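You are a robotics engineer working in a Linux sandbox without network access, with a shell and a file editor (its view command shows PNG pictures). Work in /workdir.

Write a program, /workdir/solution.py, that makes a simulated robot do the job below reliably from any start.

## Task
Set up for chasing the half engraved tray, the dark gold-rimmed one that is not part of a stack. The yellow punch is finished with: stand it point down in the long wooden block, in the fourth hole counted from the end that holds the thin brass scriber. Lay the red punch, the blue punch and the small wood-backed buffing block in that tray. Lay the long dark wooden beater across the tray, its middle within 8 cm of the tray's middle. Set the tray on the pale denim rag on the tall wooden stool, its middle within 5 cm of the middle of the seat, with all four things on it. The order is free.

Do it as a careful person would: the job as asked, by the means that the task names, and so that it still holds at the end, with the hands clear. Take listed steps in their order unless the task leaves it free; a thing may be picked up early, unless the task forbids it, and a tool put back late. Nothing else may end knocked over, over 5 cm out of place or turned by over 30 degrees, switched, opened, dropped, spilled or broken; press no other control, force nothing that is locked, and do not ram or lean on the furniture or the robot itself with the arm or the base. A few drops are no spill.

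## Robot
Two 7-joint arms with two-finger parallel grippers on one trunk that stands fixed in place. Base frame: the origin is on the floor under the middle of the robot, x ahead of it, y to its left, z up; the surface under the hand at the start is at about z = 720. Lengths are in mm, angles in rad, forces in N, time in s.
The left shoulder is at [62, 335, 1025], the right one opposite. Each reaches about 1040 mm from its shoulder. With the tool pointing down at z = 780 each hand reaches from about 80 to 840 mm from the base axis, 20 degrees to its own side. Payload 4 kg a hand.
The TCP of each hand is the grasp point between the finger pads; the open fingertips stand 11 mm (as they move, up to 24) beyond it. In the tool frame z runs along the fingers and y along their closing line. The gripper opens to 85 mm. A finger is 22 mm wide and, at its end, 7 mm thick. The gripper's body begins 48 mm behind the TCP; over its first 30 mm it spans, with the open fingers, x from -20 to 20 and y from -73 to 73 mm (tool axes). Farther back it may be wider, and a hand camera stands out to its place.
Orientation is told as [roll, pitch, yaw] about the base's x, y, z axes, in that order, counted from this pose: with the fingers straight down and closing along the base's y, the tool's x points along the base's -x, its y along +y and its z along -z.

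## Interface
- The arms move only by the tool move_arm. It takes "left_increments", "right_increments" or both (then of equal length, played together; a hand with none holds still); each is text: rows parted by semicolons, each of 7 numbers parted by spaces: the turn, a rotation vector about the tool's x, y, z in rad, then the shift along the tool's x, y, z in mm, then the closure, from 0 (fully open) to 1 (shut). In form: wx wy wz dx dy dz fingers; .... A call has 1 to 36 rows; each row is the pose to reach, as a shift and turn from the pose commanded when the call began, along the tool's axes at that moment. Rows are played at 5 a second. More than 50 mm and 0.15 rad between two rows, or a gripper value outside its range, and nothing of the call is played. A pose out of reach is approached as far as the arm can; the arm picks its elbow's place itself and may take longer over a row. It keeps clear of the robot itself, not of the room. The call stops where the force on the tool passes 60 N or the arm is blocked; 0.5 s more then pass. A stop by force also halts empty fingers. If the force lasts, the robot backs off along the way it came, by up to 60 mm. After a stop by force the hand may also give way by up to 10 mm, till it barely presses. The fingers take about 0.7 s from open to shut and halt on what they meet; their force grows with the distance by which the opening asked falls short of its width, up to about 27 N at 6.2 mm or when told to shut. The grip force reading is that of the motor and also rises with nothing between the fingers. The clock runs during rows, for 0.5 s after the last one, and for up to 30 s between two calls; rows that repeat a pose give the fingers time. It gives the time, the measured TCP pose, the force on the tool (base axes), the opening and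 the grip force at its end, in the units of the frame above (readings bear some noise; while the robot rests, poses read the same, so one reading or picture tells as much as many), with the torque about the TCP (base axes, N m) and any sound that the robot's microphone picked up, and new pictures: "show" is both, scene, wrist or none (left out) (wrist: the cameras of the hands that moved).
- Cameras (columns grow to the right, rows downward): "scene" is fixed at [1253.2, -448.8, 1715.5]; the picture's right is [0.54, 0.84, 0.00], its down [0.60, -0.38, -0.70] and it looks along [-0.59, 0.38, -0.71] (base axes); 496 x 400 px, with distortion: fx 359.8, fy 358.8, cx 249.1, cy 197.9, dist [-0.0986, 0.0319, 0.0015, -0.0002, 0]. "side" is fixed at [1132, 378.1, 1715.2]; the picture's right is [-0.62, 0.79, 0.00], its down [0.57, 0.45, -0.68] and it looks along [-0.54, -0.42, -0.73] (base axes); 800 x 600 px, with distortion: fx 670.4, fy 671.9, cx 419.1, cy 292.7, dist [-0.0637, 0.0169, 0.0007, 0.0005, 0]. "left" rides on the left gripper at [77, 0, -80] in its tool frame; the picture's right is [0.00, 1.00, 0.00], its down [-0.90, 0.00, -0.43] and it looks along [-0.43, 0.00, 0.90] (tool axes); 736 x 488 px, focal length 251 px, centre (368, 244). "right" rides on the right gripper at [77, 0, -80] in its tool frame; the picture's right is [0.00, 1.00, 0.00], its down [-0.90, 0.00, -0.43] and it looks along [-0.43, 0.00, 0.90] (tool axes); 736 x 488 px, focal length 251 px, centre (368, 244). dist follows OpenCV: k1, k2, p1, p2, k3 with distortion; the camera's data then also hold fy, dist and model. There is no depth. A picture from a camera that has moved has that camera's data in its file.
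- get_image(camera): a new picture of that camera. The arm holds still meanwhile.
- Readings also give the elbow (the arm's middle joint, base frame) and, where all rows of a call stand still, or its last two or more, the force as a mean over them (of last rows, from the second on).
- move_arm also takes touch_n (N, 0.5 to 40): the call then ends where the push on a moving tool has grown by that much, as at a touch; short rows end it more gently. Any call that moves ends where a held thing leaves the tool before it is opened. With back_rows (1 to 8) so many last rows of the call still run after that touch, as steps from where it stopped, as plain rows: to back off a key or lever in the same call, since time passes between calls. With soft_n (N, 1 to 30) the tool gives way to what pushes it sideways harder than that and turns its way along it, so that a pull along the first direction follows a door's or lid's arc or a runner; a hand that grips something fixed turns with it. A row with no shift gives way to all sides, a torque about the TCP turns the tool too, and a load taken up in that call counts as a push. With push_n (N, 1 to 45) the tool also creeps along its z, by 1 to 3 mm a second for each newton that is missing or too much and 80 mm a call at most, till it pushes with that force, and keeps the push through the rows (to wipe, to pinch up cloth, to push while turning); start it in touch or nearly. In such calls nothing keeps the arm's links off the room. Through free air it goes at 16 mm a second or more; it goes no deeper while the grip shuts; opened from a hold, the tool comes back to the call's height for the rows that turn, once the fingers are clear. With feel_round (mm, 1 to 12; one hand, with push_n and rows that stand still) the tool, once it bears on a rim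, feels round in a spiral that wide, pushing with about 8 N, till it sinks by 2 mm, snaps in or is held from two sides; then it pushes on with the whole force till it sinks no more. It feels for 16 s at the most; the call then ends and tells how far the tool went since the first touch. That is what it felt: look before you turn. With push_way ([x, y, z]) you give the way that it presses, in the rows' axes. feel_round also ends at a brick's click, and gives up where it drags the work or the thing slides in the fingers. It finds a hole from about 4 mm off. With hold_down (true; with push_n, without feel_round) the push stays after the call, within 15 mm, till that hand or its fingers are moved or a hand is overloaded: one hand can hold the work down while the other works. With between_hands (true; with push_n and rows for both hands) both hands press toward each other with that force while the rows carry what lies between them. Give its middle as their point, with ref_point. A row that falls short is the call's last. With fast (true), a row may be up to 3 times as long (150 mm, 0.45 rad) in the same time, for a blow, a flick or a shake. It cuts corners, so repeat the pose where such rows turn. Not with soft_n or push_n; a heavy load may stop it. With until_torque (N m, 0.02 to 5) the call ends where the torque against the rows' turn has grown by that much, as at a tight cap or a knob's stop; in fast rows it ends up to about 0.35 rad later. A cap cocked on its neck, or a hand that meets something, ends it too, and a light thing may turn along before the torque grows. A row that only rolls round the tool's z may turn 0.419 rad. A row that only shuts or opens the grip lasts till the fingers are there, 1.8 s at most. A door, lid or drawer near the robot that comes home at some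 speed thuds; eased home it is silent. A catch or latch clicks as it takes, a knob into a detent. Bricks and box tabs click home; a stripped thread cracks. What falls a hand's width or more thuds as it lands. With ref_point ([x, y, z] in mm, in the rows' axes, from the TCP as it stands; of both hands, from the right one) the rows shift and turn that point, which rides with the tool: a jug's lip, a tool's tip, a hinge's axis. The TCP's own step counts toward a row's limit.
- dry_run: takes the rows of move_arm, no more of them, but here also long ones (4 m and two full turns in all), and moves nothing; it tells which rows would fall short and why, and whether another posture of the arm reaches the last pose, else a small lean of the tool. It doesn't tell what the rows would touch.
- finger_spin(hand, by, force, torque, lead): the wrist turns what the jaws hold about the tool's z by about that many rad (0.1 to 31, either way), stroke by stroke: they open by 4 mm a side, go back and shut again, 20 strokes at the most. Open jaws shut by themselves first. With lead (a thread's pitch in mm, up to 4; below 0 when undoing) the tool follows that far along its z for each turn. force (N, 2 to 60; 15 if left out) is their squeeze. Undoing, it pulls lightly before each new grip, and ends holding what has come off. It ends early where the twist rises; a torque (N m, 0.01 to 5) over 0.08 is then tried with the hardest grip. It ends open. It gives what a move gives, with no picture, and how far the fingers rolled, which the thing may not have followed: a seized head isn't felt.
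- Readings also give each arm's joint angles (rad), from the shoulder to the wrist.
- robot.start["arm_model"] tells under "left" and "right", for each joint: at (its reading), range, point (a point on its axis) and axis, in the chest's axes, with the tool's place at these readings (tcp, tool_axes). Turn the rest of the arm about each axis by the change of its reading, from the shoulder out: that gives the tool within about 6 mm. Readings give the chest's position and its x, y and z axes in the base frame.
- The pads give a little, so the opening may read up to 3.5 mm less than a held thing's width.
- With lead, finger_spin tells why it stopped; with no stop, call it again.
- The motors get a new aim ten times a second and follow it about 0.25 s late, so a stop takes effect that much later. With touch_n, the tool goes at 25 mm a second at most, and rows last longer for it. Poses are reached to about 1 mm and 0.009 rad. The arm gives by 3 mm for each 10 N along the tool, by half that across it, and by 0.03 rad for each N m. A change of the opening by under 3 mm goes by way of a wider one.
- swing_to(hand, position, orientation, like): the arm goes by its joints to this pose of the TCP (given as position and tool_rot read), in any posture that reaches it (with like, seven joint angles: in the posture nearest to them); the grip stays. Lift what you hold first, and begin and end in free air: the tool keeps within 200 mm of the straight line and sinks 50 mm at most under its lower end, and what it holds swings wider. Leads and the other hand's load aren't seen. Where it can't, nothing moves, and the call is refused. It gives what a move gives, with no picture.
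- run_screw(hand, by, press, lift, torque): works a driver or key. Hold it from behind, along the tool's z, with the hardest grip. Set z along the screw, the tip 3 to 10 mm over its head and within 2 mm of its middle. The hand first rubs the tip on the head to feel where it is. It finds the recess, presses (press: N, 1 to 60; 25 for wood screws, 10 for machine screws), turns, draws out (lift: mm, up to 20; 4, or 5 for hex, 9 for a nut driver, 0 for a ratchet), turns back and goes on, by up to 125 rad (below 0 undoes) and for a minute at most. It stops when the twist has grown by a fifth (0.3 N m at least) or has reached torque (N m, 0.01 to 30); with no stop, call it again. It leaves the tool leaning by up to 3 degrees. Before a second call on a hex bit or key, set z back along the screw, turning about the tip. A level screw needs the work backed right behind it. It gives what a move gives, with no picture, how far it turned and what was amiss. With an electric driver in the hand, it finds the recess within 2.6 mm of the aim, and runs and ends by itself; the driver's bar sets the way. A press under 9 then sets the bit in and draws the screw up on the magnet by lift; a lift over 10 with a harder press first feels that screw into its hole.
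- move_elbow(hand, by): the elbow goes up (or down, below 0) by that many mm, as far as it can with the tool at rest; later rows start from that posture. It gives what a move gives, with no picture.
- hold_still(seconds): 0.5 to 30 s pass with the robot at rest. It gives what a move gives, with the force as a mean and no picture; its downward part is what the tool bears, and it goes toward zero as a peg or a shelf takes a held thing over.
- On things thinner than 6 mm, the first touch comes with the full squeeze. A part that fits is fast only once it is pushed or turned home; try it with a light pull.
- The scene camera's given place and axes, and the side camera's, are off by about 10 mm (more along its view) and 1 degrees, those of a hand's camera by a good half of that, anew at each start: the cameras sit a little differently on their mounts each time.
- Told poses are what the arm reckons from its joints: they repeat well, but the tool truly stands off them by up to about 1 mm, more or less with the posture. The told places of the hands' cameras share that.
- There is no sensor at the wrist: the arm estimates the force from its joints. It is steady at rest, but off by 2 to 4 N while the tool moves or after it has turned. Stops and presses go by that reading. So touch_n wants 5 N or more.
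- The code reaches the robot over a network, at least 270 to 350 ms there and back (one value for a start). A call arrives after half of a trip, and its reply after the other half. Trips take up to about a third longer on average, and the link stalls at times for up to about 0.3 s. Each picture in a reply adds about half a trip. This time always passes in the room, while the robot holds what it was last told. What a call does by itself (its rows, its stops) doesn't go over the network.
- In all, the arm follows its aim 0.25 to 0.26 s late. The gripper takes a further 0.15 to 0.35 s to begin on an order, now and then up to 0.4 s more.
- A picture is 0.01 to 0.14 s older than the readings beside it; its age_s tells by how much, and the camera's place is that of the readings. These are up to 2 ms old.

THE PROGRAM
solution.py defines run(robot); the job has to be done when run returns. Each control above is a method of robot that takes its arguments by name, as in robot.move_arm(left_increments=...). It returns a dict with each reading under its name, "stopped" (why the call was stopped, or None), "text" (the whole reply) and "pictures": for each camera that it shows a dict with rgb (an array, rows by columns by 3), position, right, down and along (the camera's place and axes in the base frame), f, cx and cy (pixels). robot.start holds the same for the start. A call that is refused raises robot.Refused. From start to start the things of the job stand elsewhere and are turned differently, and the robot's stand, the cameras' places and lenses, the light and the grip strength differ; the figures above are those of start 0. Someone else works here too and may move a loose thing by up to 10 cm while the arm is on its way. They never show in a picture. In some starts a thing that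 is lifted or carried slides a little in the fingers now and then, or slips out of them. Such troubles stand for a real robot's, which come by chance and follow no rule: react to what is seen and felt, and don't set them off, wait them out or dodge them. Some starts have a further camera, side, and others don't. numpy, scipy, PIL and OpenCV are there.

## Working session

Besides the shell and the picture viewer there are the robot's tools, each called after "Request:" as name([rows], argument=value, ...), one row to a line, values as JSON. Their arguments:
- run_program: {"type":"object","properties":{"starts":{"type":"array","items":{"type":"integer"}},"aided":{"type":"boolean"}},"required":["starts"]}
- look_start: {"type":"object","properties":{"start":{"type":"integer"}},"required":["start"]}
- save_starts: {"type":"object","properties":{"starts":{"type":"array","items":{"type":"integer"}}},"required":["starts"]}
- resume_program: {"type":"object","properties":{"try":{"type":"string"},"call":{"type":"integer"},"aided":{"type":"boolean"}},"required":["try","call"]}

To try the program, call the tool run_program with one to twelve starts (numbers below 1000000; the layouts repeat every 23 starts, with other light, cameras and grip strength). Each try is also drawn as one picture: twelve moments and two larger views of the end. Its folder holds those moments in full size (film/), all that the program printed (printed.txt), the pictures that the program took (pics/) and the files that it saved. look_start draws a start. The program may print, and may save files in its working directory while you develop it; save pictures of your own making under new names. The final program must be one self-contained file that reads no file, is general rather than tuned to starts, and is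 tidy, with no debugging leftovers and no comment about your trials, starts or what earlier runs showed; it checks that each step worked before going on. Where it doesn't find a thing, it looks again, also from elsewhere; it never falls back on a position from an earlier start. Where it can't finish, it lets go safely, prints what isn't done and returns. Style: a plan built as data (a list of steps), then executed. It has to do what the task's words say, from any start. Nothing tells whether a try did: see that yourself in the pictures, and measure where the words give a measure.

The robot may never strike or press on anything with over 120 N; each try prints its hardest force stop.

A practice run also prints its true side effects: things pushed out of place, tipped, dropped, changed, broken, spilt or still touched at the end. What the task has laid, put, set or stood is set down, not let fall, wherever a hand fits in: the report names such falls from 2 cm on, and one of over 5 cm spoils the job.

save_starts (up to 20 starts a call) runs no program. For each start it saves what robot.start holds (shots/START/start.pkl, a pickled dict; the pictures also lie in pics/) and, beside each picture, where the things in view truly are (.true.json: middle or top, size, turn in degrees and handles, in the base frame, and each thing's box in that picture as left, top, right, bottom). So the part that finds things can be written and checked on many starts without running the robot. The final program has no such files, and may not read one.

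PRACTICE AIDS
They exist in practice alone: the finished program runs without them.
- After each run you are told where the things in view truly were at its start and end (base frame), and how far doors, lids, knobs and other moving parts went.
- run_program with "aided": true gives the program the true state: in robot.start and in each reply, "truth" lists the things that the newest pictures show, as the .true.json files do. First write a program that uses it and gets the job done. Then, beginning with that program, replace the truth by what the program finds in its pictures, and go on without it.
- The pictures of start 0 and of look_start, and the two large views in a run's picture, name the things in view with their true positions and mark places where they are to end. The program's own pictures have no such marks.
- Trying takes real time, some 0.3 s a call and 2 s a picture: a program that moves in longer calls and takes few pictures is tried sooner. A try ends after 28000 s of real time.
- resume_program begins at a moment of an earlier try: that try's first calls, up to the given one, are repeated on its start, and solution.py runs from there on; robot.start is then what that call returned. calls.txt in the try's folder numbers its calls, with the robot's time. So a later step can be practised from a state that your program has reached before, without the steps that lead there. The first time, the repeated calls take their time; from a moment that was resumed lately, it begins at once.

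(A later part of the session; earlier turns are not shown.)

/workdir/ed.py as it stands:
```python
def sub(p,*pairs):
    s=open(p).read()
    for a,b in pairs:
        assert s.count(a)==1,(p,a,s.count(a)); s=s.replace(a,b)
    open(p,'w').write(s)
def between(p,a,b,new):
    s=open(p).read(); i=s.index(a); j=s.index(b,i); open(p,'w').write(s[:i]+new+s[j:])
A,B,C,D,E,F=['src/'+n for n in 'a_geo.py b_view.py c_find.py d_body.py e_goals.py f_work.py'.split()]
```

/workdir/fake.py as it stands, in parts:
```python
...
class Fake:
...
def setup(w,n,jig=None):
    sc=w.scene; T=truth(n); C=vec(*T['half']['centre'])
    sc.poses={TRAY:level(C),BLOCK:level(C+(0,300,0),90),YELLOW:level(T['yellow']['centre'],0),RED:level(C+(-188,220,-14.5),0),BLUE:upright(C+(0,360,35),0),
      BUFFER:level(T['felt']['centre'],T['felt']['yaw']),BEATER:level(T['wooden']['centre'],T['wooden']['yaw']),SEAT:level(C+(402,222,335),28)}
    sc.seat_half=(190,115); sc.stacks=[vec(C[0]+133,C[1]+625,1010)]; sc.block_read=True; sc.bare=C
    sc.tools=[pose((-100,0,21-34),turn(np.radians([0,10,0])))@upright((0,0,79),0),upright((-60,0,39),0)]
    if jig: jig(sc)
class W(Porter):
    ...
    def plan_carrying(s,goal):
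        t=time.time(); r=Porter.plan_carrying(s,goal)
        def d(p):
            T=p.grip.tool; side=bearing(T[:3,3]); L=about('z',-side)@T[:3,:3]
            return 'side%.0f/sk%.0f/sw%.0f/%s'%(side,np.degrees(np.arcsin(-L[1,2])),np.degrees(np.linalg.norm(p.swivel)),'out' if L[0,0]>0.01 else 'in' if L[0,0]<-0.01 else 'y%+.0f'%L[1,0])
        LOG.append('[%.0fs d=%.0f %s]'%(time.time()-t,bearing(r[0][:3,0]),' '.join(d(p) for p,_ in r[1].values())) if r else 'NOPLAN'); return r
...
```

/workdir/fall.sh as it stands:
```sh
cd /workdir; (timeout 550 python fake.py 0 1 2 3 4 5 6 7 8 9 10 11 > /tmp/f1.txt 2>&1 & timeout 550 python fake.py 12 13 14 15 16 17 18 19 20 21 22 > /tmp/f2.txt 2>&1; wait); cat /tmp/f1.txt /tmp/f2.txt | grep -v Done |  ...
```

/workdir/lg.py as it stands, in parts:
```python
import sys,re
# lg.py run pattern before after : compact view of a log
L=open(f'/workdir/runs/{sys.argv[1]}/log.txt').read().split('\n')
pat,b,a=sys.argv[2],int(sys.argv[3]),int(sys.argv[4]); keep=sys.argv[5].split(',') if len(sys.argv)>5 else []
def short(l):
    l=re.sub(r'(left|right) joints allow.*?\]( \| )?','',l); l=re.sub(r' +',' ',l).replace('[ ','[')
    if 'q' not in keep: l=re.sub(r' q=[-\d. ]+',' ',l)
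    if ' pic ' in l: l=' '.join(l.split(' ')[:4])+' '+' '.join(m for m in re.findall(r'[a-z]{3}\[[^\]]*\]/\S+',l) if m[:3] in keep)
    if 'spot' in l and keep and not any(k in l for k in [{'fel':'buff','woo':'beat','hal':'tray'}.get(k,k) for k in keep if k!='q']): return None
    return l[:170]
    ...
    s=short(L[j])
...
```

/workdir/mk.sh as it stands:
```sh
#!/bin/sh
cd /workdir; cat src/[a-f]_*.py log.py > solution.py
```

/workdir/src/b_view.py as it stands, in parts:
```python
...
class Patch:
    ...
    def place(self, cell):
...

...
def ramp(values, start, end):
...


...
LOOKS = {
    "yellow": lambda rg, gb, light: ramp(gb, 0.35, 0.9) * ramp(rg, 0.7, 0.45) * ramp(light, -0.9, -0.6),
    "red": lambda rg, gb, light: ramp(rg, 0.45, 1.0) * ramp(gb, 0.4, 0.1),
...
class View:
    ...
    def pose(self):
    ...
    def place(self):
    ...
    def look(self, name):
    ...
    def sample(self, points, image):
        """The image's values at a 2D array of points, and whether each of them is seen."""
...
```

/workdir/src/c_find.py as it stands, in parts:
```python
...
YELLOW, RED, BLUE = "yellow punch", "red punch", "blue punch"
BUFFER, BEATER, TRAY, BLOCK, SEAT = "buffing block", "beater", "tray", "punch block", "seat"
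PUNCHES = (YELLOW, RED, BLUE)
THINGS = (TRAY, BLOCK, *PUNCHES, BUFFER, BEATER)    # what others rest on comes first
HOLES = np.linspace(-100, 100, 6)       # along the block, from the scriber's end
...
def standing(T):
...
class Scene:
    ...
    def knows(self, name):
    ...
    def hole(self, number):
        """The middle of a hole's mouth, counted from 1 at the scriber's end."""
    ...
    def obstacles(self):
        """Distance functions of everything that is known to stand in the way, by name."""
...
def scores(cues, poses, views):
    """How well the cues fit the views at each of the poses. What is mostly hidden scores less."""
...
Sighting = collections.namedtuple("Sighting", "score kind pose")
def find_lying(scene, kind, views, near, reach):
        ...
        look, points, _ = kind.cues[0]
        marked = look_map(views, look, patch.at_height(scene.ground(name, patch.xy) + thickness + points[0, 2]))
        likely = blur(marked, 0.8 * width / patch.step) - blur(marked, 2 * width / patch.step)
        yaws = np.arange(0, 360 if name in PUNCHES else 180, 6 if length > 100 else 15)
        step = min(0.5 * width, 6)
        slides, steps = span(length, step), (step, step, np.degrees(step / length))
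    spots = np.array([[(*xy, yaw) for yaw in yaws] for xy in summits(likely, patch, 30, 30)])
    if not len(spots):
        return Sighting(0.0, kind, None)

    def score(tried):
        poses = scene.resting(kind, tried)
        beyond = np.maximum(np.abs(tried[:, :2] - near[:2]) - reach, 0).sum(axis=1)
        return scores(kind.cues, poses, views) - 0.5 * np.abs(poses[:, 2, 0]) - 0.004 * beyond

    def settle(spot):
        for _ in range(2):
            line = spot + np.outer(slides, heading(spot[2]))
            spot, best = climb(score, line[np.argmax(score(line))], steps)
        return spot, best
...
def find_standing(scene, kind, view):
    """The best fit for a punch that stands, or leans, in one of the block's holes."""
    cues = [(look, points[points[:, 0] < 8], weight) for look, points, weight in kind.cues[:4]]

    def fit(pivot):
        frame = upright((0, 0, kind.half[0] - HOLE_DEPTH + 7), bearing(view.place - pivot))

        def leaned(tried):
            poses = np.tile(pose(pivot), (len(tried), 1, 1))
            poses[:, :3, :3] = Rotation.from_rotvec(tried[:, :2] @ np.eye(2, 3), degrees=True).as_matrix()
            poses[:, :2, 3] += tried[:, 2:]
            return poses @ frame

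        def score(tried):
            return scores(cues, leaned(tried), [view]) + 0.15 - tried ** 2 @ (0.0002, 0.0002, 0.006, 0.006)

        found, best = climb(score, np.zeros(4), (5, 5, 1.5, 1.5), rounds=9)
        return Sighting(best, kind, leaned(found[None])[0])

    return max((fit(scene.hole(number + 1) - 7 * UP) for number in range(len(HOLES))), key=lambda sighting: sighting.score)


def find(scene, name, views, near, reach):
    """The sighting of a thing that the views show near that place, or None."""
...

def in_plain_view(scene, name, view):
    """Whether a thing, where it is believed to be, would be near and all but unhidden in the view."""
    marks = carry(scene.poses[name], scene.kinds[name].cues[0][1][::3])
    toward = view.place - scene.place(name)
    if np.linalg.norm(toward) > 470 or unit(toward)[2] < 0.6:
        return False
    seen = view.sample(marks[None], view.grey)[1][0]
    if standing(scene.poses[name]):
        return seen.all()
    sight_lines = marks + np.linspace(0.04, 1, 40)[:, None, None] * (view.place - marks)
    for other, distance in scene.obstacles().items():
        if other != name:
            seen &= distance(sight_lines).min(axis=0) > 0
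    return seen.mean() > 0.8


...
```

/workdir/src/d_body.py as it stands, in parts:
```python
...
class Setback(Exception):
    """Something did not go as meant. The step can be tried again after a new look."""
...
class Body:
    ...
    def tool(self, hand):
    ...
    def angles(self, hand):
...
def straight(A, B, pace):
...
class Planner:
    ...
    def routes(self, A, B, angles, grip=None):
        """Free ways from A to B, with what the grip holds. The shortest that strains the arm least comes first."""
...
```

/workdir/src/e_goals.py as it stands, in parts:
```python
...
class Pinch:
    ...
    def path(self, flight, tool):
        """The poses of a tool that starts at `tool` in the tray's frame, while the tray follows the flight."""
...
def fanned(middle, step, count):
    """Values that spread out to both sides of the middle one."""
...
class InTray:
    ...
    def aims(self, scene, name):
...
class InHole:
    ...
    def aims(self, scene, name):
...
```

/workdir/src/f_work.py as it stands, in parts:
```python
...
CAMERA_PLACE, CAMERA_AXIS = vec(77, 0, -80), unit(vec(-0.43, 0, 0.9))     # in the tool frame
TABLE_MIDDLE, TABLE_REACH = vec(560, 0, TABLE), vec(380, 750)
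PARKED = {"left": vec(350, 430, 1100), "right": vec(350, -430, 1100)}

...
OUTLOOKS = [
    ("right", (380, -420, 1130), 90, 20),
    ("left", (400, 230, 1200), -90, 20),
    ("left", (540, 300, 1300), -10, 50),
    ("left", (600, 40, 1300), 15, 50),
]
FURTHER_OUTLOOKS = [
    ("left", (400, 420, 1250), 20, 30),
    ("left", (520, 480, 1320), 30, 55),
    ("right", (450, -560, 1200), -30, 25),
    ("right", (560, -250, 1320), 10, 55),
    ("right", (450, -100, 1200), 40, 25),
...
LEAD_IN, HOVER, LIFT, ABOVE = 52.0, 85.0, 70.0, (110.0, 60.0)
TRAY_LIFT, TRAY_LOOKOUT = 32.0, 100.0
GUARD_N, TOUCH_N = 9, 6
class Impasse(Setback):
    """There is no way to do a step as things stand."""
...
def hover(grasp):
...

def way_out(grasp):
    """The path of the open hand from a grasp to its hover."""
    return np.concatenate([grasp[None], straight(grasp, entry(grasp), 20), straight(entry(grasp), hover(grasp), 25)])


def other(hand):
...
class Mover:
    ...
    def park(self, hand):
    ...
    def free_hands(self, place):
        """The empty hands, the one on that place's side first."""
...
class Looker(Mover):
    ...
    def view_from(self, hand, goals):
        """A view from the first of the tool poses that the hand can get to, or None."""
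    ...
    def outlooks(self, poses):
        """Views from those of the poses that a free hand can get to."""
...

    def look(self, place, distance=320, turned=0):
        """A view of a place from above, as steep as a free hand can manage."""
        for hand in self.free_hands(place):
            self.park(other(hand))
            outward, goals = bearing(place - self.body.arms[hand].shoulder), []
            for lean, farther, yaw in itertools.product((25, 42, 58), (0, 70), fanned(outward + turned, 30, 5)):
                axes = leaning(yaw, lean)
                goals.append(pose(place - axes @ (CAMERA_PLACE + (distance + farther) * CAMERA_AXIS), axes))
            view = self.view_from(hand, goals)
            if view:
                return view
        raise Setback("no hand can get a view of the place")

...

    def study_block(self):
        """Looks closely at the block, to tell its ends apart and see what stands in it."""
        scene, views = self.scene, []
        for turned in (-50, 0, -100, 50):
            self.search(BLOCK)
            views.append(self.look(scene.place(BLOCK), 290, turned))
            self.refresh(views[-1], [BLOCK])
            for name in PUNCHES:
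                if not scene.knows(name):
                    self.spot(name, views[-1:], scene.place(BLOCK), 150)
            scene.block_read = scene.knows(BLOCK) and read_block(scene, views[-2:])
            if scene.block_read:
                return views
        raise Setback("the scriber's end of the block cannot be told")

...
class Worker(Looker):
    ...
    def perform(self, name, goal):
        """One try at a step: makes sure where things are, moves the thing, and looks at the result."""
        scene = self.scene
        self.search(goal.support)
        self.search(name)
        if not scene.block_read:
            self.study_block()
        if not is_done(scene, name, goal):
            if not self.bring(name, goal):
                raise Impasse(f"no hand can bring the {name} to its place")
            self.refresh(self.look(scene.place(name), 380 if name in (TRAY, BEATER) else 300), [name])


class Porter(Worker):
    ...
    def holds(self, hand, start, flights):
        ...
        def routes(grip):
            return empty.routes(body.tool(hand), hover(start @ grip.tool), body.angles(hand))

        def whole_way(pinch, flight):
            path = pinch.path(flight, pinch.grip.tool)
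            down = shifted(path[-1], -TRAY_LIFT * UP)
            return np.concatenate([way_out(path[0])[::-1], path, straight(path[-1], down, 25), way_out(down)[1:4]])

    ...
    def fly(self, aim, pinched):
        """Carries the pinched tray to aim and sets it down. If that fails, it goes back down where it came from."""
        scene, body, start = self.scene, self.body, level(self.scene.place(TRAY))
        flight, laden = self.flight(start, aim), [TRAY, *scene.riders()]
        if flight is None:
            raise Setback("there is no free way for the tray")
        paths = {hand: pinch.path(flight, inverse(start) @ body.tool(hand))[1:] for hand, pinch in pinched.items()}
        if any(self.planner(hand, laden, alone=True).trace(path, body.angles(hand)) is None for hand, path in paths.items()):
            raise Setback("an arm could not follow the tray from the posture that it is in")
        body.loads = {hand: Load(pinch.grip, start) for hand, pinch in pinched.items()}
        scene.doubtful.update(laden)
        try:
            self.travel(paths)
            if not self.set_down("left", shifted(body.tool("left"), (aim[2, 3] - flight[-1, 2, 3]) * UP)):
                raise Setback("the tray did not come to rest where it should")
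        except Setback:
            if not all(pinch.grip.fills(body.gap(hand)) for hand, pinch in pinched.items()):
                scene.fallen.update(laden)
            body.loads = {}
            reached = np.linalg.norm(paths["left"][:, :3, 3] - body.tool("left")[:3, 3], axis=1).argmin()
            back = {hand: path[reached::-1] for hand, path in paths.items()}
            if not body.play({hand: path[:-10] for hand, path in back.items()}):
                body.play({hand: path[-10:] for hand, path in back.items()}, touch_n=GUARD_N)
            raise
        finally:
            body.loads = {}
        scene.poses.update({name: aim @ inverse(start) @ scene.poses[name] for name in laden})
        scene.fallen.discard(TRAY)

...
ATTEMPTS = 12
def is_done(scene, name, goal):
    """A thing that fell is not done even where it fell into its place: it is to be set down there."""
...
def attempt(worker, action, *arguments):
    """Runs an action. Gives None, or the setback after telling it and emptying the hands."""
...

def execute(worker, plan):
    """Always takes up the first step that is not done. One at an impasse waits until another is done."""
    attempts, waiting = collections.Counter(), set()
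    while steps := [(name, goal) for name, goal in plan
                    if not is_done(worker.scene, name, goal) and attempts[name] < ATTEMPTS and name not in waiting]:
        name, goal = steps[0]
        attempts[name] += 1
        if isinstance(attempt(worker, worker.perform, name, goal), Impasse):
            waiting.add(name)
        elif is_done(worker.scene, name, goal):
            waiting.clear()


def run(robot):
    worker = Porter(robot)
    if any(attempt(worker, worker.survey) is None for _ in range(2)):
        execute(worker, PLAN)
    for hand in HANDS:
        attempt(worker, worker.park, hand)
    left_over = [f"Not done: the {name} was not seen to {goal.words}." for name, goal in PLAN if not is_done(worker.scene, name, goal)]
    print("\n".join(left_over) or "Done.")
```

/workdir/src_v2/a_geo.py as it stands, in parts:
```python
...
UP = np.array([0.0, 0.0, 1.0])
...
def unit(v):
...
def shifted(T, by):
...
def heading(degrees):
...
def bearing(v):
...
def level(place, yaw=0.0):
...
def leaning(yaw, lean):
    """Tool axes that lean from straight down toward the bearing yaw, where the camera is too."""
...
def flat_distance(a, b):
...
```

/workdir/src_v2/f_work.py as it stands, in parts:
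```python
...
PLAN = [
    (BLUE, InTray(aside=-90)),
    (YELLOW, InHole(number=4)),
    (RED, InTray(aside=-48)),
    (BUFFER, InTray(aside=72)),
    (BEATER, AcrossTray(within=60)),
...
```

```bash
cd /workdir; python - <<'EOF'
from ed import *
sub(B,('''    "yellow": lambda rg, gb, light: ramp(gb, 0.35, 0.9) * ramp(rg, 0.7, 0.45) * ramp(light, -0.9, -0.6),''',
'''    "yellow": lambda rg, gb, light: ramp(gb, 0.35, 0.9) * ramp(rg, 0.7, 0.45) * ramp(light + gb.clip(0.9, 1.7), 0.1, 0.4),'''))
sub(C,('''    return max((fit(scene.hole(number + 1) - 7 * UP) for number in range(len(HOLES))), key=lambda sighting: sighting.score)
''','''    numbers = range(2 if scene.block_read else 1, len(HOLES) + 1)      # the first hole holds the scriber
    return max((fit(scene.hole(number) - 7 * UP) for number in numbers), key=lambda sighting: sighting.score)
'''))
between(F,'    def look(self, place','    def study_block','''    def look(self, place, distance, turned=0, leans=STEEP):
        """A view of a place from above, at the first of the tool's leans that a free hand can manage."""
        for hand in self.free_hands(place):
            self.park(other(hand))
            outward, goals = bearing(place - self.body.arms[hand].shoulder), []
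            for lean, farther, yaw in itertools.product(leans, (0, 70), fanned(outward + turned, 30, 5)):
                axes = leaning(yaw, lean)
                goals.append(pose(place - axes @ (CAMERA_PLACE + (distance + farther) * CAMERA_AXIS), axes))
            view = self.view_from(hand, goals)
            if view:
                return view
        raise Setback("no hand can get a view of the place")

    def look_at(self, name, farther=0, turned=0):
        """A view of where a thing was last. A standing punch hides its sleeve from straight above."""
        T, distance = self.scene.poses[name], 380 if name in (TRAY, BEATER) else 300
        return self.look(T[:3, 3], distance + farther, turned, SLANTED if standing(T) else STEEP)

    def spot(self, name, views, near, reach, in_passing=False):
        """Finds a thing in the views and notes its pose. If it is not there, its old pose is in doubt."""
        scene = self.scene
        sighting, old = find(scene, name, views, near, reach), scene.poses.get(name)
        if sighting and old is not None:
            T, poorer = sighting.pose, sighting.score < scene.scores[name] - 0.02
            if name == BLOCK and old[:3, 0] @ T[:3, 0] < 0:
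                sighting = sighting._replace(pose=T @ level((0, 0, 0), 180))
            if poorer and (in_passing or name in (BLOCK, TRAY)) and agree(name, old, T):
                sighting = Sighting(scene.scores[name], scene.kinds[name], old)     # the clearer sighting stands
            elif poorer and in_passing:
                sighting = None
            elif name == BLOCK and not agree(name, old, T):
                scene.block_read = False
        if sighting is None:
            scene.doubtful.add(name)
            return False
        scene.doubtful.discard(name)
        scene.scores[name], scene.kinds[name], scene.poses[name] = sighting
        return True

    def refresh(self, view, sought=()):
        """Finds anew the sought things, and whatever else ought to be in plain view."""
        for name in THINGS:
            if name in self.scene.poses and (name in sought or in_plain_view(self.scene, name, view)):
                self.spot(name, [view], self.scene.place(name), 130, name not in sought and self.scene.knows(name))

    def search(self, name):
        """Makes sure of a thing's pose: looks where it was last, from several sides, then everywhere."""
        if self.scene.knows(name):
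            return
        if name in self.scene.poses:
            near = self.scene.place(name)
            for farther, turned, reach in ((0, 0, 150), (90, -80, 300), (90, 80, 300)):
                view = self.look_at(name, farther, turned)
                self.refresh(view)
                if self.spot(name, [view], near, reach):
                    return
        views = self.outlooks(OUTLOOKS + FURTHER_OUTLOOKS)
        if name == SEAT or not any(self.spot(name, [view], TABLE_MIDDLE, TABLE_REACH) for view in views):
            raise Impasse(f"the {name} is nowhere to be seen")

''')
sub(F,('''PARKED = {''','''STEEP, SLANTED = (25, 42, 58), (48, 58, 0)     # leans of the tool; at 25 degrees the camera looks straight down
PARKED = {'''),
("self.refresh(self.look(scene.place(name), 380 if name in (TRAY, BEATER) else 300), [name])","self.refresh(self.look_at(name), [name])"))
sub(C,('''def in_plain_view(''','''def agree(name, A, B):
    """Whether two sightings of a thing differ by no more than their errors."""
    if standing(A) or standing(B):
        return standing(A) and standing(B) and flat_distance(A[:3, 3], B[:3, 3]) < 15
    in_line = abs(A[:3, 0] @ B[:3, 0]) > np.cos(np.radians(3 if name == BLOCK else 12))
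    return flat_distance(A[:3, 3], B[:3, 3]) < (9 if name == TRAY else 6) and (in_line or name == TRAY)


def in_plain_view('''))
EOF
python t13.py | grep "yell\|false"
```

```text
   yell 097_left 1 lying 0.36 standing 0.70 [ 0.1 -0.6  1.8] elev 89 tilt 16 8 0.14s
   yell 131_left 1 lying 0.96 standing 0.94 [-2.6  1.3  1.2] elev 39 tilt 16 15 0.15s
   yell 133_left 1 lying 0.72 standing 0.87 [2.2 0.6 1.4] elev 56 tilt 16 14 0.15s
   yell 135_left 1 lying 0.94 standing 0.95 [-2.6  1.6  1.1] elev 40 tilt 16 17 0.14s
   yell 151_left 1 lying 0.69 standing 0.87 [2.4 0.6 1.4] elev 56 tilt 16 14 0.15s
  false: ['y 0.39', 'r 0.16', 'r 0.16', 'y 0.15', 'r 0.15', 'y 0.15']
   yell 073_left 1 lying 0.20 standing 0.68 [-3.  -4.8 -0.1] elev 89 tilt 6 6 0.15s
   yell 085_left 1 lying 0.78 standing 1.01 [-2.8 -1.  -0.1] elev 51 tilt 6 6 0.15s
   yell 106_left 1 lying 0.42 standing 0.95 [-1.7  0.3 -0.2] elev 64 tilt 6 8 0.16s
   yell 123_left 1 lying 0.18 standing 0.59 [-3.6 -4.5 -0.1] elev 90 tilt 6 6 0.14s
   yell 123_left 1 lying 0.18 standing 0.59 [-3.6 -4.5 -0.1] elev 90 tilt 6 6 0.13s
  false: ['y 0.32', 'r 0.16', 'y 0.15', 'r 0.15', 'r 0.15', 'y 0.15']
   yell 108_left 1 lying 0.36 standing 0.76 [-3.9  4.   1.8] elev 88 tilt 18 8 0.15s
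   yell 129_left 1 lying 0.96 standing 1.11 [-4.6 -0.3  1.6] elev 57 tilt 18 11 0.12s
  false: ['y 0.31', 'r 0.19', 'r 0.16', 'y 0.15', 'y 0.15', 'r 0.15']
   yell 069_left 1 lying 0.27 standing 0.66 [ 2.6 -3.7  0.8] elev 89 tilt 8 8 0.15s
  false: ['y 0.26', 'r 0.16', 'y 0.15', 'r 0.15', 'r 0.15', 'y 0.15']
```

```bash
cd /workdir; python - <<'EOF'
from ed import *
between(F,'    def spot(self','    def refresh','''    def spot(self, name, views, near, reach, in_passing=False):
        """Finds a thing in the views and notes its pose. If it is not there, its old pose is in doubt.
        A sighting in passing can confirm a pose or cast doubt on it, but does not settle a new one."""
        scene = self.scene
        sighting, old = find(scene, name, views, near, reach), scene.poses.get(name)
        if sighting is None:
            scene.doubtful.add(name)
            return False
        score, kind, T = sighting
        same = old is not None and agree(name, old, T)
        if name == BLOCK and old is not None:
            T = T @ level((0, 0, 0), 0 if old[:3, 0] @ T[:3, 0] > 0 else 180)
            scene.block_read &= same
        clearer_stands = in_passing or same and name in (BLOCK, TRAY)
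        if not clearer_stands or score > scene.scores[name] - 0.02:
            scene.scores[name], scene.kinds[name], scene.poses[name] = score, kind, T
        scene.doubtful.discard(name)
        if in_passing and not same:
            scene.doubtful.add(name)
        return True

''')
sub(C,('''    if np.linalg.norm(toward) > 470 or unit(toward)[2] < 0.6:
        return False
    seen = view.sample(marks[None], view.grey)[1][0]
    if standing(scene.poses[name]):
        return seen.all()
''','''    if np.linalg.norm(toward) > 470 or unit(toward)[2] < 0.6:
        return False
    seen = view.sample(marks[None], view.grey)[1][0]
    if standing(scene.poses[name]):
        return seen.all() and 0.8 < unit(toward)[2] < 0.98
'''),
('''        return scores(kind.cues, poses, views) - 0.5 * np.abs(poses[:, 2, 0]) - 0.004 * beyond
''','''        in_block = block(poses[:, :3, 3]) < 0 if block else 0
        return scores(kind.cues, poses, views) - 0.5 * (np.abs(poses[:, 2, 0]) + in_block) - 0.004 * beyond
'''),
('''        return Sighting(0.0, kind, None)

''','''        return Sighting(0.0, kind, None)
    block = scene.obstacles().get(BLOCK) if name != BLOCK else None

'''))
sub(F,('''            return empty.routes(body.tool(hand), hover(start @ grip.tool), body.angles(hand))''',
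'''            return empty.routes(body.tool(hand), lookout(start @ grip.tool), body.angles(hand))'''),
('''            return np.concatenate([way_out(path[0])[::-1], path,''','''            return np.concatenate([straight(lookout(path[0]), hover(path[0]), 40), way_out(path[0])[::-1], path,'''),
('''def way_out(grasp):''','''def lookout(grasp):
    """A pose above a grasp of the tray, high enough for a picture of all of it."""
    return shifted(hover(grasp), 100 * UP)


def way_out(grasp):'''),
('TRAY_LIFT, TRAY_LOOKOUT = 32.0, 100.0','TRAY_LIFT = 32.0'),
('''        scene.doubtful.update(laden)
        try:''','''        scene.doubtful.update(laden, PUNCHES)       # the hands pass close by the block, too
        try:'''))
between(F,'def execute(worker, plan):','def run(robot):','''def execute(worker, plan):
    """Always takes up the first step that is not done. One that is at an impasse even after a fresh look
    waits until another is done."""
    scene, attempts, impasses = worker.scene, collections.Counter(), collections.Counter()
    while steps := [(name, goal) for name, goal in plan
                    if not is_done(scene, name, goal) and attempts[name] < ATTEMPTS and impasses[name] < 2]:
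        name, goal = steps[0]
        attempts[name] += 1
        if isinstance(attempt(worker, worker.perform, name, goal), Impasse):
            impasses[name] += 1
            scene.doubtful.add(name)
        elif is_done(scene, name, goal):
            impasses.clear()


''')
EOF
sh fall.sh
```

```text
1 0 t=259 cpu=12 blue l -45/l72 >-11 yell l -0/l18 >-45 red  l -0/l0 >-11 buff l 85/l0 >-11 beat r 177/l0 >169 [3s d=0 side110/sk10/sw12/in side-90/sk-30/sw12/out]
1 1 t=258 cpu=13 blue l -45/l72 >0 yell l 0/l18 >-60 red  l -0/l0 >-0 buff l -124/l0 >0 beat r -12/l0 >-0 [3s d=-10 side110/sk10/sw24/in side-94/sk-30/sw6/out]
1 2 t=267 cpu=16 blue l 30/l72 >-12 yell l -0/l18 >-60 red  l -0/l0 >-12 buff l 123/l15 >168 beat r 6/l0 >-12 [2s d=0 side118/sk-10/sw12/out side-94/sk-30/sw0/out]
1 3 t=264 cpu=11 blue l -45/l72 >-5 yell l -0/l18 >-45 red  l -0/l0 >-5 buff l -140/l0 >-5 beat r -165/l0 >-5 [3s d=0 side110/sk10/sw12/in side-94/sk-30/sw12/out]
1 4 t=248 cpu=14 blue l -45/l72 >-5 yell l -0/l18 >-45 red  l -0/l0 >-5 buff l -4/l0 >-5 beat r 15/l0 >-5 [3s d=0 side110/sk10/sw12/in side-94/sk-30/sw12/out]
1 5 t=273 cpu=29 blue l 45/l72 >-12 yell l 0/l18 >-60 red  l -0/l0 >-12 buff l 167/l15 >168 beat r -0/l0 >-12 [2s d=0 side118/sk-10/sw12/out side-94/sk-30/sw0/out]
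1 6 t=274 cpu=18 blue l -45/l72 >-6 yell l 0/l18 >-60 red  l -0/l0 >-6 buff l 177/l15 >-96 beat r 68/l20 >174 [2s d=0 side118/sk-10/sw12/out side-90/sk-30/sw6/out]
1 7 t=282 cpu=10 blue l -45/l72 >-6 yell l 0/l18 >-60 red  l -0/l0 >-6 buff l 130/l0 >-6 beat r -155/l0 >174 [2s d=0 side118/sk-10/sw12/out side-90/sk-30/sw6/out]
1 8 t=269 cpu=14 blue l 30/l72 >-12 yell l 0/l18 >-60 red  l -0/l0 >-12 buff l 101/l15 >168 beat r -42/l0 >-12 [2s d=0 side118/sk-10/sw12/out side-94/sk-30/sw0/out]
1 9 t=268 cpu=12 blue l -45/l72 >180 yell l 0/l18 >-60 red  l -0/l0 >-0 buff l -170/l15 >-180 beat r 145/l0 >-180 [2s d=0 side118/sk-10/sw18/out side-94/sk-20/sw12/out]
1 10 t=266 cpu=12 blue l -45/l72 >0 yell l -0/l18 >-60 red  l -0/l0 >0 buff l 155/l0 >0 beat r 7/l0 >-0 [3s d=-10 side110/sk10/sw24/in side-94/sk-30/sw6/out]
1 11 t=260 cpu=11 blue l -45/l72 >-6 yell l 0/l18 >-60 red  l -0/l0 >-6 buff l -55/l0 >-6 beat r 15/l0 >-6 [2s d=0 side118/sk-10/sw12/out side-90/sk-30/sw6/out]
1 12 t=258 cpu=12 blue l -45/l72 >-11 yell l 0/l18 >-45 red  l -0/l0 >-11 buff l -146/l0 >-11 beat r -42/l0 >-11 [3s d=0 side110/sk10/sw12/in side-90/sk-30/sw12/out]
1 13 t=281 cpu=12 blue l -45/l72 >-180 yell l 0/l18 >-60 red  l -0/l0 >-0 buff l 124/l0 >-0 beat r -154/l0 >0 [2s d=0 side118/sk-10/sw18/out side-94/sk-20/sw12/out]
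1 14 t=255 cpu=12 blue l -45/l72 >-11 yell l 0/l18 >-45 red  l -0/l0 >-11 buff l -125/l0 >-11 beat r -2/l0 >-11 [3s d=0 side110/sk10/sw12/in side-90/sk-30/sw12/out]
1 15 t=265 cpu=15 blue l -45/l72 >-6 yell l 0/l18 >-60 red  l -0/l0 >-6 buff l -121/l15 >174 beat r -67/l0 >-6 [2s d=0 side118/sk-10/sw12/out side-90/sk-30/sw6/out]
1 16 t=264 cpu=13 blue l -45/l72 >-5 yell l 0/l18 >-45 red  l 0/l0 >-5 buff l 132/l0 >-5 beat r -173/l0 >-5 [3s d=0 side110/sk10/sw12/in side-94/sk-30/sw12/out]
1 17 t=261 cpu=13 blue l -45/l72 >0 yell l 0/l18 >-60 red  l -0/l0 >0 buff l -43/l0 >-0 beat r 29/l0 >0 [3s d=-10 side110/sk10/sw24/in side-94/sk-30/sw6/out]
1 18 t=260 cpu=13 blue l -45/l72 >0 yell l 0/l18 >-60 red  l -0/l0 >0 buff l 59/l0 >-0 beat r 161/l0 >180 [3s d=-10 side110/sk10/sw24/in side-94/sk-30/sw6/out]
1 19 t=258 cpu=12 blue l -45/l72 >-11 yell l -0/l18 >-45 red  l -0/l0 >-11 buff l -140/l0 >-11 beat r -11/l0 >-11 [3s d=0 side110/sk10/sw12/in side-90/sk-30/sw12/out]
1 20 t=281 cpu=12 blue l -45/l72 >-180 yell l 0/l18 >-60 red  l 180/l15 >-0 buff l -164/l0 >0 beat r -158/l0 >-0 [2s d=0 side118/sk-10/sw18/out side-94/sk-20/sw12/out]
1 21 t=256 cpu=11 blue l -45/l72 >-11 yell l 0/l18 >-45 red  l 0/l0 >-11 buff l 8/l0 >-11 beat r 164/l0 >169 [3s d=0 side110/sk10/sw12/in side-90/sk-30/sw12/out]
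1 22 t=266 cpu=12 blue l -45/l72 >-5 yell l -0/l18 >-60 red  l -0/l0 >-5 buff l 59/l0 >-5 beat r -154/l0 >-5 [3s d=0 side110/sk10/sw12/in side-94/sk-30/sw12/out]
```

```bash
cd /workdir; cat > t17.py <<'EOF'
from fake import *
import fake
for n in (0,1,2,13):
  out=[]
  for r in (50,100):
    for a in range(0,360,45):
        fake.LOG=[]; rb=Fake(n); w=W(rb); setup(w,n); sc=w.scene; d=heading(a)*r
        if d[1]>9: continue
        C=sc.place(TRAY)+d; sc.poses[TRAY]=level(C)
        for name,goal in PLAN[:5]:
            if name==YELLOW: sc.poses[name]=goal.aims(sc,name)[0]
            else: sc.poses[name]=goal.aims(sc,name)[0]
        w.park('left'); w.park('right')
        w.plan_carrying(PLAN[5][1]); print(n,C[:2],fake.LOG[-1],flush=True)
EOF
nohup python t17.py > /tmp/t17.txt 2>&1 &
./mk.sh
```

```text
(no output)
```

Request:
run_program(starts=[1,13,17,20], aided=true)

```text
start 1: the program ran to its end; ended at 418 s after 152 calls; force stops 0; side effects: none; picture: runs/016_start1/film.png
truly, at the start (base frame, mm): yellow dot punch middle [502.0, 0.0, 737.0], turned -90.0 degrees; third hole from the left in the punch block top [530.0, 320.0, 728.0], turned -90.0 degrees; red scale punch middle [342.0, 220.0, 726.0], turned 0.0 degrees; half engraved tray middle [530.0, 0.0, 741.0], turned -90.0 degrees; blue ring punch middle [530.0, 360.0, 776.0], turned -90.0 degrees; felt buffing block middle [426.0, 317.0, 737.0], turned -124.0 degrees; wooden beater middle [728.0, -406.0, 735.0], turned -12.0 degrees; seat of the work stool top [945.0, 232.0, 1076.0], turned -90.0 degrees
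truly, at the end (base frame, mm): yellow dot punch middle [528.0, 317.0, 776.0], turned 30.0 degrees; third hole from the left in the punch block top [530.0, 320.0, 728.0], turned -90.0 degrees; red scale punch middle [927.0, 178.0, 1092.0], turned -2.0 degrees; half engraved tray middle [927.0, 219.0, 1096.0], turned -91.0 degrees; blue ring punch middle [926.0, 131.0, 1093.0], turned 89.0 degrees; felt buffing block middle [927.0, 292.0, 1103.0], turned 180.0 degrees; wooden beater middle [921.0, 220.0, 1130.0], turned -1.0 degrees; seat of the work stool top [945.0, 232.0, 1076.0], turned -90.0 degrees; knotted plastic bag middle [384.0, 595.0, 740.0]; green star punch middle [352.0, -520.0, 726.0], turned -90.0 degrees; white line punch middle [527.0, 240.0, 776.0], turned -90.0 degrees; brass scriber middle [530.0, 211.0, 786.0], turned -90.0 degrees; plain tray middle [672.0, 637.0, 952.0], turned 36.0 degrees; plain tray middle [670.0, 635.0, 941.0], turned -90.0 degrees; plain tray middle [675.0, 644.0, 963.0], turned -72.0 degrees; plain tray middle [677.0, 650.0, 974.0], turned -162.0 degrees
truly, parts that move: cooler handle turns from 0 (shut) to 126 (open) degrees: -0 at the start, -0 to -0 on the way, -0 at the end
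Setback: the blue punch is no longer in the left hand.
Done.

start 13: the program ran to its end; ended at 442 s after 151 calls; force stops 0; side effects: none; picture: runs/016_start13/film.png
truly, at the start (base frame, mm): yellow dot punch middle [452.0, 0.0, 737.0], turned -90.0 degrees; third hole from the left in the punch block top [480.0, 320.0, 728.0], turned -90.0 degrees; red scale punch middle [292.0, 220.0, 726.0], turned 0.0 degrees; half engraved tray middle [480.0, 0.0, 741.0], turned -90.0 degrees; blue ring punch middle [480.0, 360.0, 776.0], turned -90.0 degrees; felt buffing block middle [345.0, 303.0, 737.0], turned 124.0 degrees; wooden beater middle [335.0, -343.0, 735.0], turned -154.0 degrees; seat of the work stool top [895.0, 232.0, 1076.0], turned -90.0 degrees
truly, at the end (base frame, mm): yellow dot punch middle [477.0, 318.0, 776.0], turned 30.0 degrees; third hole from the left in the punch block top [480.0, 320.0, 728.0], turned -90.0 degrees; red scale punch middle [894.0, 180.0, 1092.0], turned 1.0 degrees; half engraved tray middle [893.0, 221.0, 1096.0], turned -90.0 degrees; blue ring punch middle [894.0, 134.0, 1093.0], turned 90.0 degrees; felt buffing block middle [894.0, 293.0, 1103.0], turned 0.0 degrees; wooden beater middle [905.0, 223.0, 1129.0], turned -180.0 degrees; seat of the work stool top [895.0, 232.0, 1076.0], turned -90.0 degrees; plain tray middle [622.0, 637.0, 952.0], turned 36.0 degrees; plain tray middle [625.0, 644.0, 963.0], turned -72.0 degrees; plain tray middle [620.0, 635.0, 941.0], turned -90.0 degrees; plain tray middle [627.0, 650.0, 974.0], turned -162.0 degrees; plain tray middle [617.0, 633.0, 930.0], turned 36.0 degrees; knotted plastic bag middle [334.0, 595.0, 740.0]; plain tray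 middle [617.0, 630.0, 918.0], turned 72.0 degrees; green star punch middle [302.0, -520.0, 726.0], turned -90.0 degrees
Setback: the red punch is no longer in the left hand.
Setback: the fingers did not get the buffing block.
Done.

start 17: the program ran to its end; ended at 635 s after 200 calls; force stops 0; side effects: none; picture: runs/016_start17/film.png
truly, at the start (base frame, mm): yellow dot punch middle [502.0, 0.0, 737.0], turned -90.0 degrees; third hole from the left in the punch block top [530.0, 320.0, 728.0], turned -90.0 degrees; red scale punch middle [342.0, 220.0, 726.0], turned 0.0 degrees; half engraved tray middle [530.0, 0.0, 741.0], turned -90.0 degrees; blue ring punch middle [530.0, 360.0, 776.0], turned -90.0 degrees; felt buffing block middle [379.0, 383.0, 737.0], turned -43.0 degrees; wooden beater middle [639.0, -285.0, 735.0], turned 29.0 degrees; seat of the work stool top [945.0, 232.0, 1076.0], turned -90.0 degrees
truly, at the end (base frame, mm): yellow dot punch middle [535.0, 320.0, 774.0], turned 31.0 degrees; third hole from the left in the punch block top [530.0, 320.0, 728.0], turned -90.0 degrees; red scale punch middle [929.0, 173.0, 1092.0], turned -11.0 degrees; half engraved tray middle [938.0, 218.0, 1096.0], turned -101.0 degrees; blue ring punch middle [922.0, 133.0, 1093.0], turned 79.0 degrees; felt buffing block middle [949.0, 291.0, 1103.0], turned 169.0 degrees; wooden beater middle [939.0, 220.0, 1130.0], turned -11.0 degrees; seat of the work stool top [945.0, 232.0, 1076.0], turned -90.0 degrees; green star punch middle [352.0, -520.0, 726.0], turned -90.0 degrees; knotted plastic bag middle [384.0, 595.0, 740.0]; white line punch middle [527.0, 240.0, 776.0], turned -90.0 degrees; brass scriber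 middle [530.0, 211.0, 786.0], turned -90.0 degrees; plain tray middle [672.0, 637.0, 952.0], turned 36.0 degrees; plain tray middle [669.0, 636.0, 941.0], turned -90.0 degrees; plain tray middle [675.0, 644.0, 963.0], turned -72.0 degrees; plain tray middle [677.0, 651.0, 974.0], turned -162.0 degrees
Setback: there is no free way for the blue punch.
Setback: the punch block is nowhere to be seen.
Setback: the fingers did not get the buffing block.
Done.

start 20: the program ran to its end; ended at 364 s after 126 calls; force stops 0; side effects: none; picture: runs/016_start20/film.png
truly, at the start (base frame, mm): yellow dot punch middle [452.0, 0.0, 737.0], turned -90.0 degrees; third hole from the left in the punch block top [480.0, 320.0, 728.0], turned -90.0 degrees; red scale punch middle [292.0, 220.0, 726.0], turned 0.0 degrees; half engraved tray middle [480.0, 0.0, 741.0], turned -90.0 degrees; blue ring punch middle [480.0, 360.0, 776.0], turned -90.0 degrees; felt buffing block middle [381.0, 312.0, 737.0], turned 16.0 degrees; wooden beater middle [664.0, -384.0, 735.0], turned -158.0 degrees; seat of the work stool top [895.0, 232.0, 1076.0], turned -90.0 degrees
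truly, at the end (base frame, mm): yellow dot punch middle [483.0, 317.0, 776.0], turned 30.0 degrees; third hole from the left in the punch block top [480.0, 320.0, 728.0], turned -90.0 degrees; red scale punch middle [891.0, 178.0, 1092.0], turned 164.0 degrees; half engraved tray middle [892.0, 221.0, 1096.0], turned -90.0 degrees; blue ring punch middle [893.0, 135.0, 1092.0], turned 90.0 degrees; felt buffing block middle [891.0, 293.0, 1103.0], turned 0.0 degrees; wooden beater middle [894.0, 222.0, 1129.0], turned 180.0 degrees; seat of the work stool top [895.0, 232.0, 1076.0], turned -90.0 degrees; plain tray middle [622.0, 637.0, 952.0], turned 36.0 degrees; plain tray middle [625.0, 644.0, 963.0], turned -72.0 degrees; plain tray middle [620.0, 635.0, 941.0], turned -90.0 degrees; plain tray middle [627.0, 650.0, 974.0], turned -162.0 degrees; plain tray middle [617.0, 633.0, 930.0], turned 36.0 degrees; knotted plastic bag middle [334.0, 595.0, 740.0]; plain tray middle [617.0, 630.0, 918.0], turned 72.0 degrees; green star punch middle [302.0, -520.0, 726.0], turned -90.0 degrees
Done.
```

```bash
cd /workdir; cat /tmp/t17.txt | cut -c1-90; echo; python lg.py 016_start13 "SETBACK the fingers" 14 22 fel | cut -c1-150
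```

```text
0 [ 580. -100.] [3s d=-30 side122/sk40/sw0/out side-90/sk-10/sw0/out]
0 [ 480. -100.] [3s d=0 side94/sk20/sw18/in side-90/sk-30/sw12/out]
0 [ 494.64 -135.36] [3s d=-20 side126/sk30/sw0/in side-90/sk-20/sw0/out]
0 [ 530. -150.] [3s d=0 side98/sk30/sw6/in side-94/sk-40/sw0/out]
0 [ 565.36 -135.36] [4s d=-20 side114/sk40/sw0/in side-90/sk-20/sw0/out]
0 [ 630. -100.] [3s d=-30 side126/sk40/sw0/out side-90/sk-10/sw0/out]
0 [ 430. -100.] [3s d=0 side94/sk10/sw30/in side-94/sk-20/sw18/out]
0 [ 459.29 -170.71] [4s d=0 side94/sk20/sw18/out side-90/sk-30/sw12/out]
0 [ 530. -200.] [4s d=0 side94/sk40/sw0/in side-94/sk-40/sw0/out]
0 [ 600.71 -170.71] [3s d=-10 side106/sk40/sw0/in side-90/sk-30/sw0/out]
1 [580.   0.] NOPLAN
1 [480.   0.] [3s d=0 side102/sk10/sw24/in side-98/sk-10/sw30/out]
1 [494.64 -35.36] [3s d=0 side102/sk10/sw24/in side-98/sk-10/sw30/out]
1 [530. -50.] [3s d=0 side102/sk20/sw12/in side-102/sk-20/sw18/out]
1 [565.36 -35.36] [3s d=-10 side114/sk10/sw24/in side-90/sk-40/sw0/out]
1 [630.   0.] NOPLAN
1 [430.   0.] [3s d=0 side98/sk10/sw30/out side-98/sk-10/sw30/out]
1 [459.29 -70.71] [3s d=0 side98/sk10/sw30/in side-98/sk-10/sw30/out]
1 [ 530. -100.] [4s d=0 side94/sk30/sw12/in side-98/sk-30/sw12/out]
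1 [600.71 -70.71] [3s d=0 side114/sk20/sw0/in side-98/sk-40/sw0/out]
2 [ 530. -100.] NOPLAN
2 [ 430. -100.] [2s d=0 side94/sk10/sw18/in side-86/sk-30/sw6/out]
2 [ 444.64 -135.36] [3s d=0 side106/sk-0/sw18/y+1 side-94/sk-30/sw0/out]
2 [ 480. -150.] [3s d=10 side110/sk-0/sw0/y+1 side-98/sk-30/sw6/out]
2 [ 515.36 -135.36] [4s d=-30 side126/sk30/sw0/in side-90/sk-0/sw0/y+1]
2 [ 580. -100.] NOPLAN
2 [ 380. -100.] [4s d=0 side98/sk-0/sw24/y+1 side-90/sk-20/sw12/out]
2 [ 409.29 -170.71] [8s d=0 side94/sk10/sw18/in side-94/sk-30/sw0/out]
2 [ 480. -200.] [8s d=10 side94/sk20/sw0/in side-94/sk-40/sw0/out]
2 [ 550.71 -170.71] [3s d=-20 side106/sk40/sw0/in side-90/sk-10/sw0/out]
13 [530.   0.] NOPLAN
13 [430.   0.] [2s d=0 side94/sk10/sw24/in side-90/sk-20/sw18/out]
13 [444.64 -35.36] [3s d=-10 side98/sk10/sw30/in side-94/sk-20/sw0/out]
13 [480. -50.] [3s d=0 side110/sk-0/sw18/y+1 side-90/sk-30/sw6/out]
13 [515.36 -35.36] [4s d=0 side122/sk-10/sw12/out side-90/sk-30/sw6/out]
13 [580.   0.] NOPLAN
13 [380.   0.] [5s d=0 side90/sk10/sw30/in side-90/sk-10/sw30/out]
13 [409.29 -70.71] [3s d=0 side90/sk10/sw30/in side-90/sk-20/sw18/out]
13 [ 480. -100.] [3s d=0 side94/sk20/sw18/in side-90/sk-30/sw6/out]
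13 [550.71 -70.71] [3s d=0 side126/sk-10/sw6/out side-90/sk-40/sw0/out]

STEP buffing block cpu=31
 #82 move t=242 l n=24 p=[360.3 290.6 885.1] F=[0.7 0.6 -0.5] gap=69.2 gf=0 
 #83 move t=243 l n=2 p=[344.4 301.8 884.3] F=[0. 3.3 -1.9] gap=69.2 gf=0 
 #84 pic left fel[345. 303. 737.]/124.0/0
 spot buffin ok 0.95 [345.2 303.2 737. ] 124 err=[0.2 0.2 0. ] yaw 0
 #85 move t=246 l n=5 p=[345. 303.8 799.7] F=[1.1 2.3 -1.4] gap=69.2 gf=0 
 #86 move t=249 l n=11 touch p=[345.1 302.8 746.9] F=[-1.4 -0.2 0.2] gap=69.2 gf=0 
 #87 move t=251 l n=1 p=[345.3 302.7 747.3] F=[-1.3 -0.1 0.1] gap=0.0 gf=19 
 CLOSE buffing block False tool-grasp [0.1 -0.5 -0.2] z [0.1 -0.5 -100. ]
 #88 move t=253 l n=1 p=[345.3 302.7 747.2] F=[-1.3 0.1 0.1] gap=69.2 gf=0 
 #89 move t=256 l n=10 p=[344.6 303.1 884.1] F=[-1.1 -0.2 0.5] gap=69.2 gf=0 
SETBACK the fingers did not get the buffing block
STEP buffing block cpu=33
 #90 move t=262 l n=24 p=[318.4 328.5 914.9] F=[-1.4 -0.9 1.9] gap=85.1 gf=0 
 #91 move t=264 l n=6 p=[332.4 333.6 931.6] F=[-0.9 0.5 0.1] gap=85.1 gf=0 
 #92 pic left fel[345. 382. 737.]/124.0/0
 spot buffin ok 0.95 [343.9 382.3 737. ] 124 err=[-1.1 0.3 0. ] yaw 0
 spot buffin ok 0.95 [343.9 382.3 737. ] 124 err=[-1.1 0.3 0. ] yaw 0
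 #93 move t=272 l n=24 p=[486.5 477.7 1092.9] F=[1.3 -1.1 0.9] gap=69.2 gf=0 
 #94 move t=276 l n=16 p=[343.1 382.4 884.1] F=[-2.1 -0.9 -0.6] gap=69.2 gf=0 
 #95 pic left fel[345. 382. 737.]/124.0/0
 spot buffin ok 0.95 [345.6 382.3 737. ] 124 err=[0.6 0.3 0. ] yaw 0
 #96 move t=279 l n=5 p=[345.5 382.4 799.1] F=[-0.7 -1. -1. ] gap=69.2 gf=0 
 #97 move t=282 l n=11 touch p=[345.8 382.5 747.8] F=[0.4 0.5 0.8] gap=69.2 gf=0 
 #98 move t=284 l n=1 p=[345.7 382.5 748.2] F=[0. 0.4 0.6] gap=44.9 gf=26 
 CLOSE buffing block True tool-grasp [0.1 0.2 0.7] z [-0.3 0.1 -100. ]
 #99 move t=286 l n=6 p=[345.8 382.3 818.2] F=[-0.8 -0.5 -0.2] gap=44.9 gf=26 
 #100 move t=292 l n=24 p=[441.9 155.2 938.3] F=[-0.6 -1. 0.5] gap=44.9 gf=25 
 #101 move t=295 l n=10 p=[479.6 73.1 868.3] F=[-0.1 -1.3 2.6] gap=44.9 gf=26 
```

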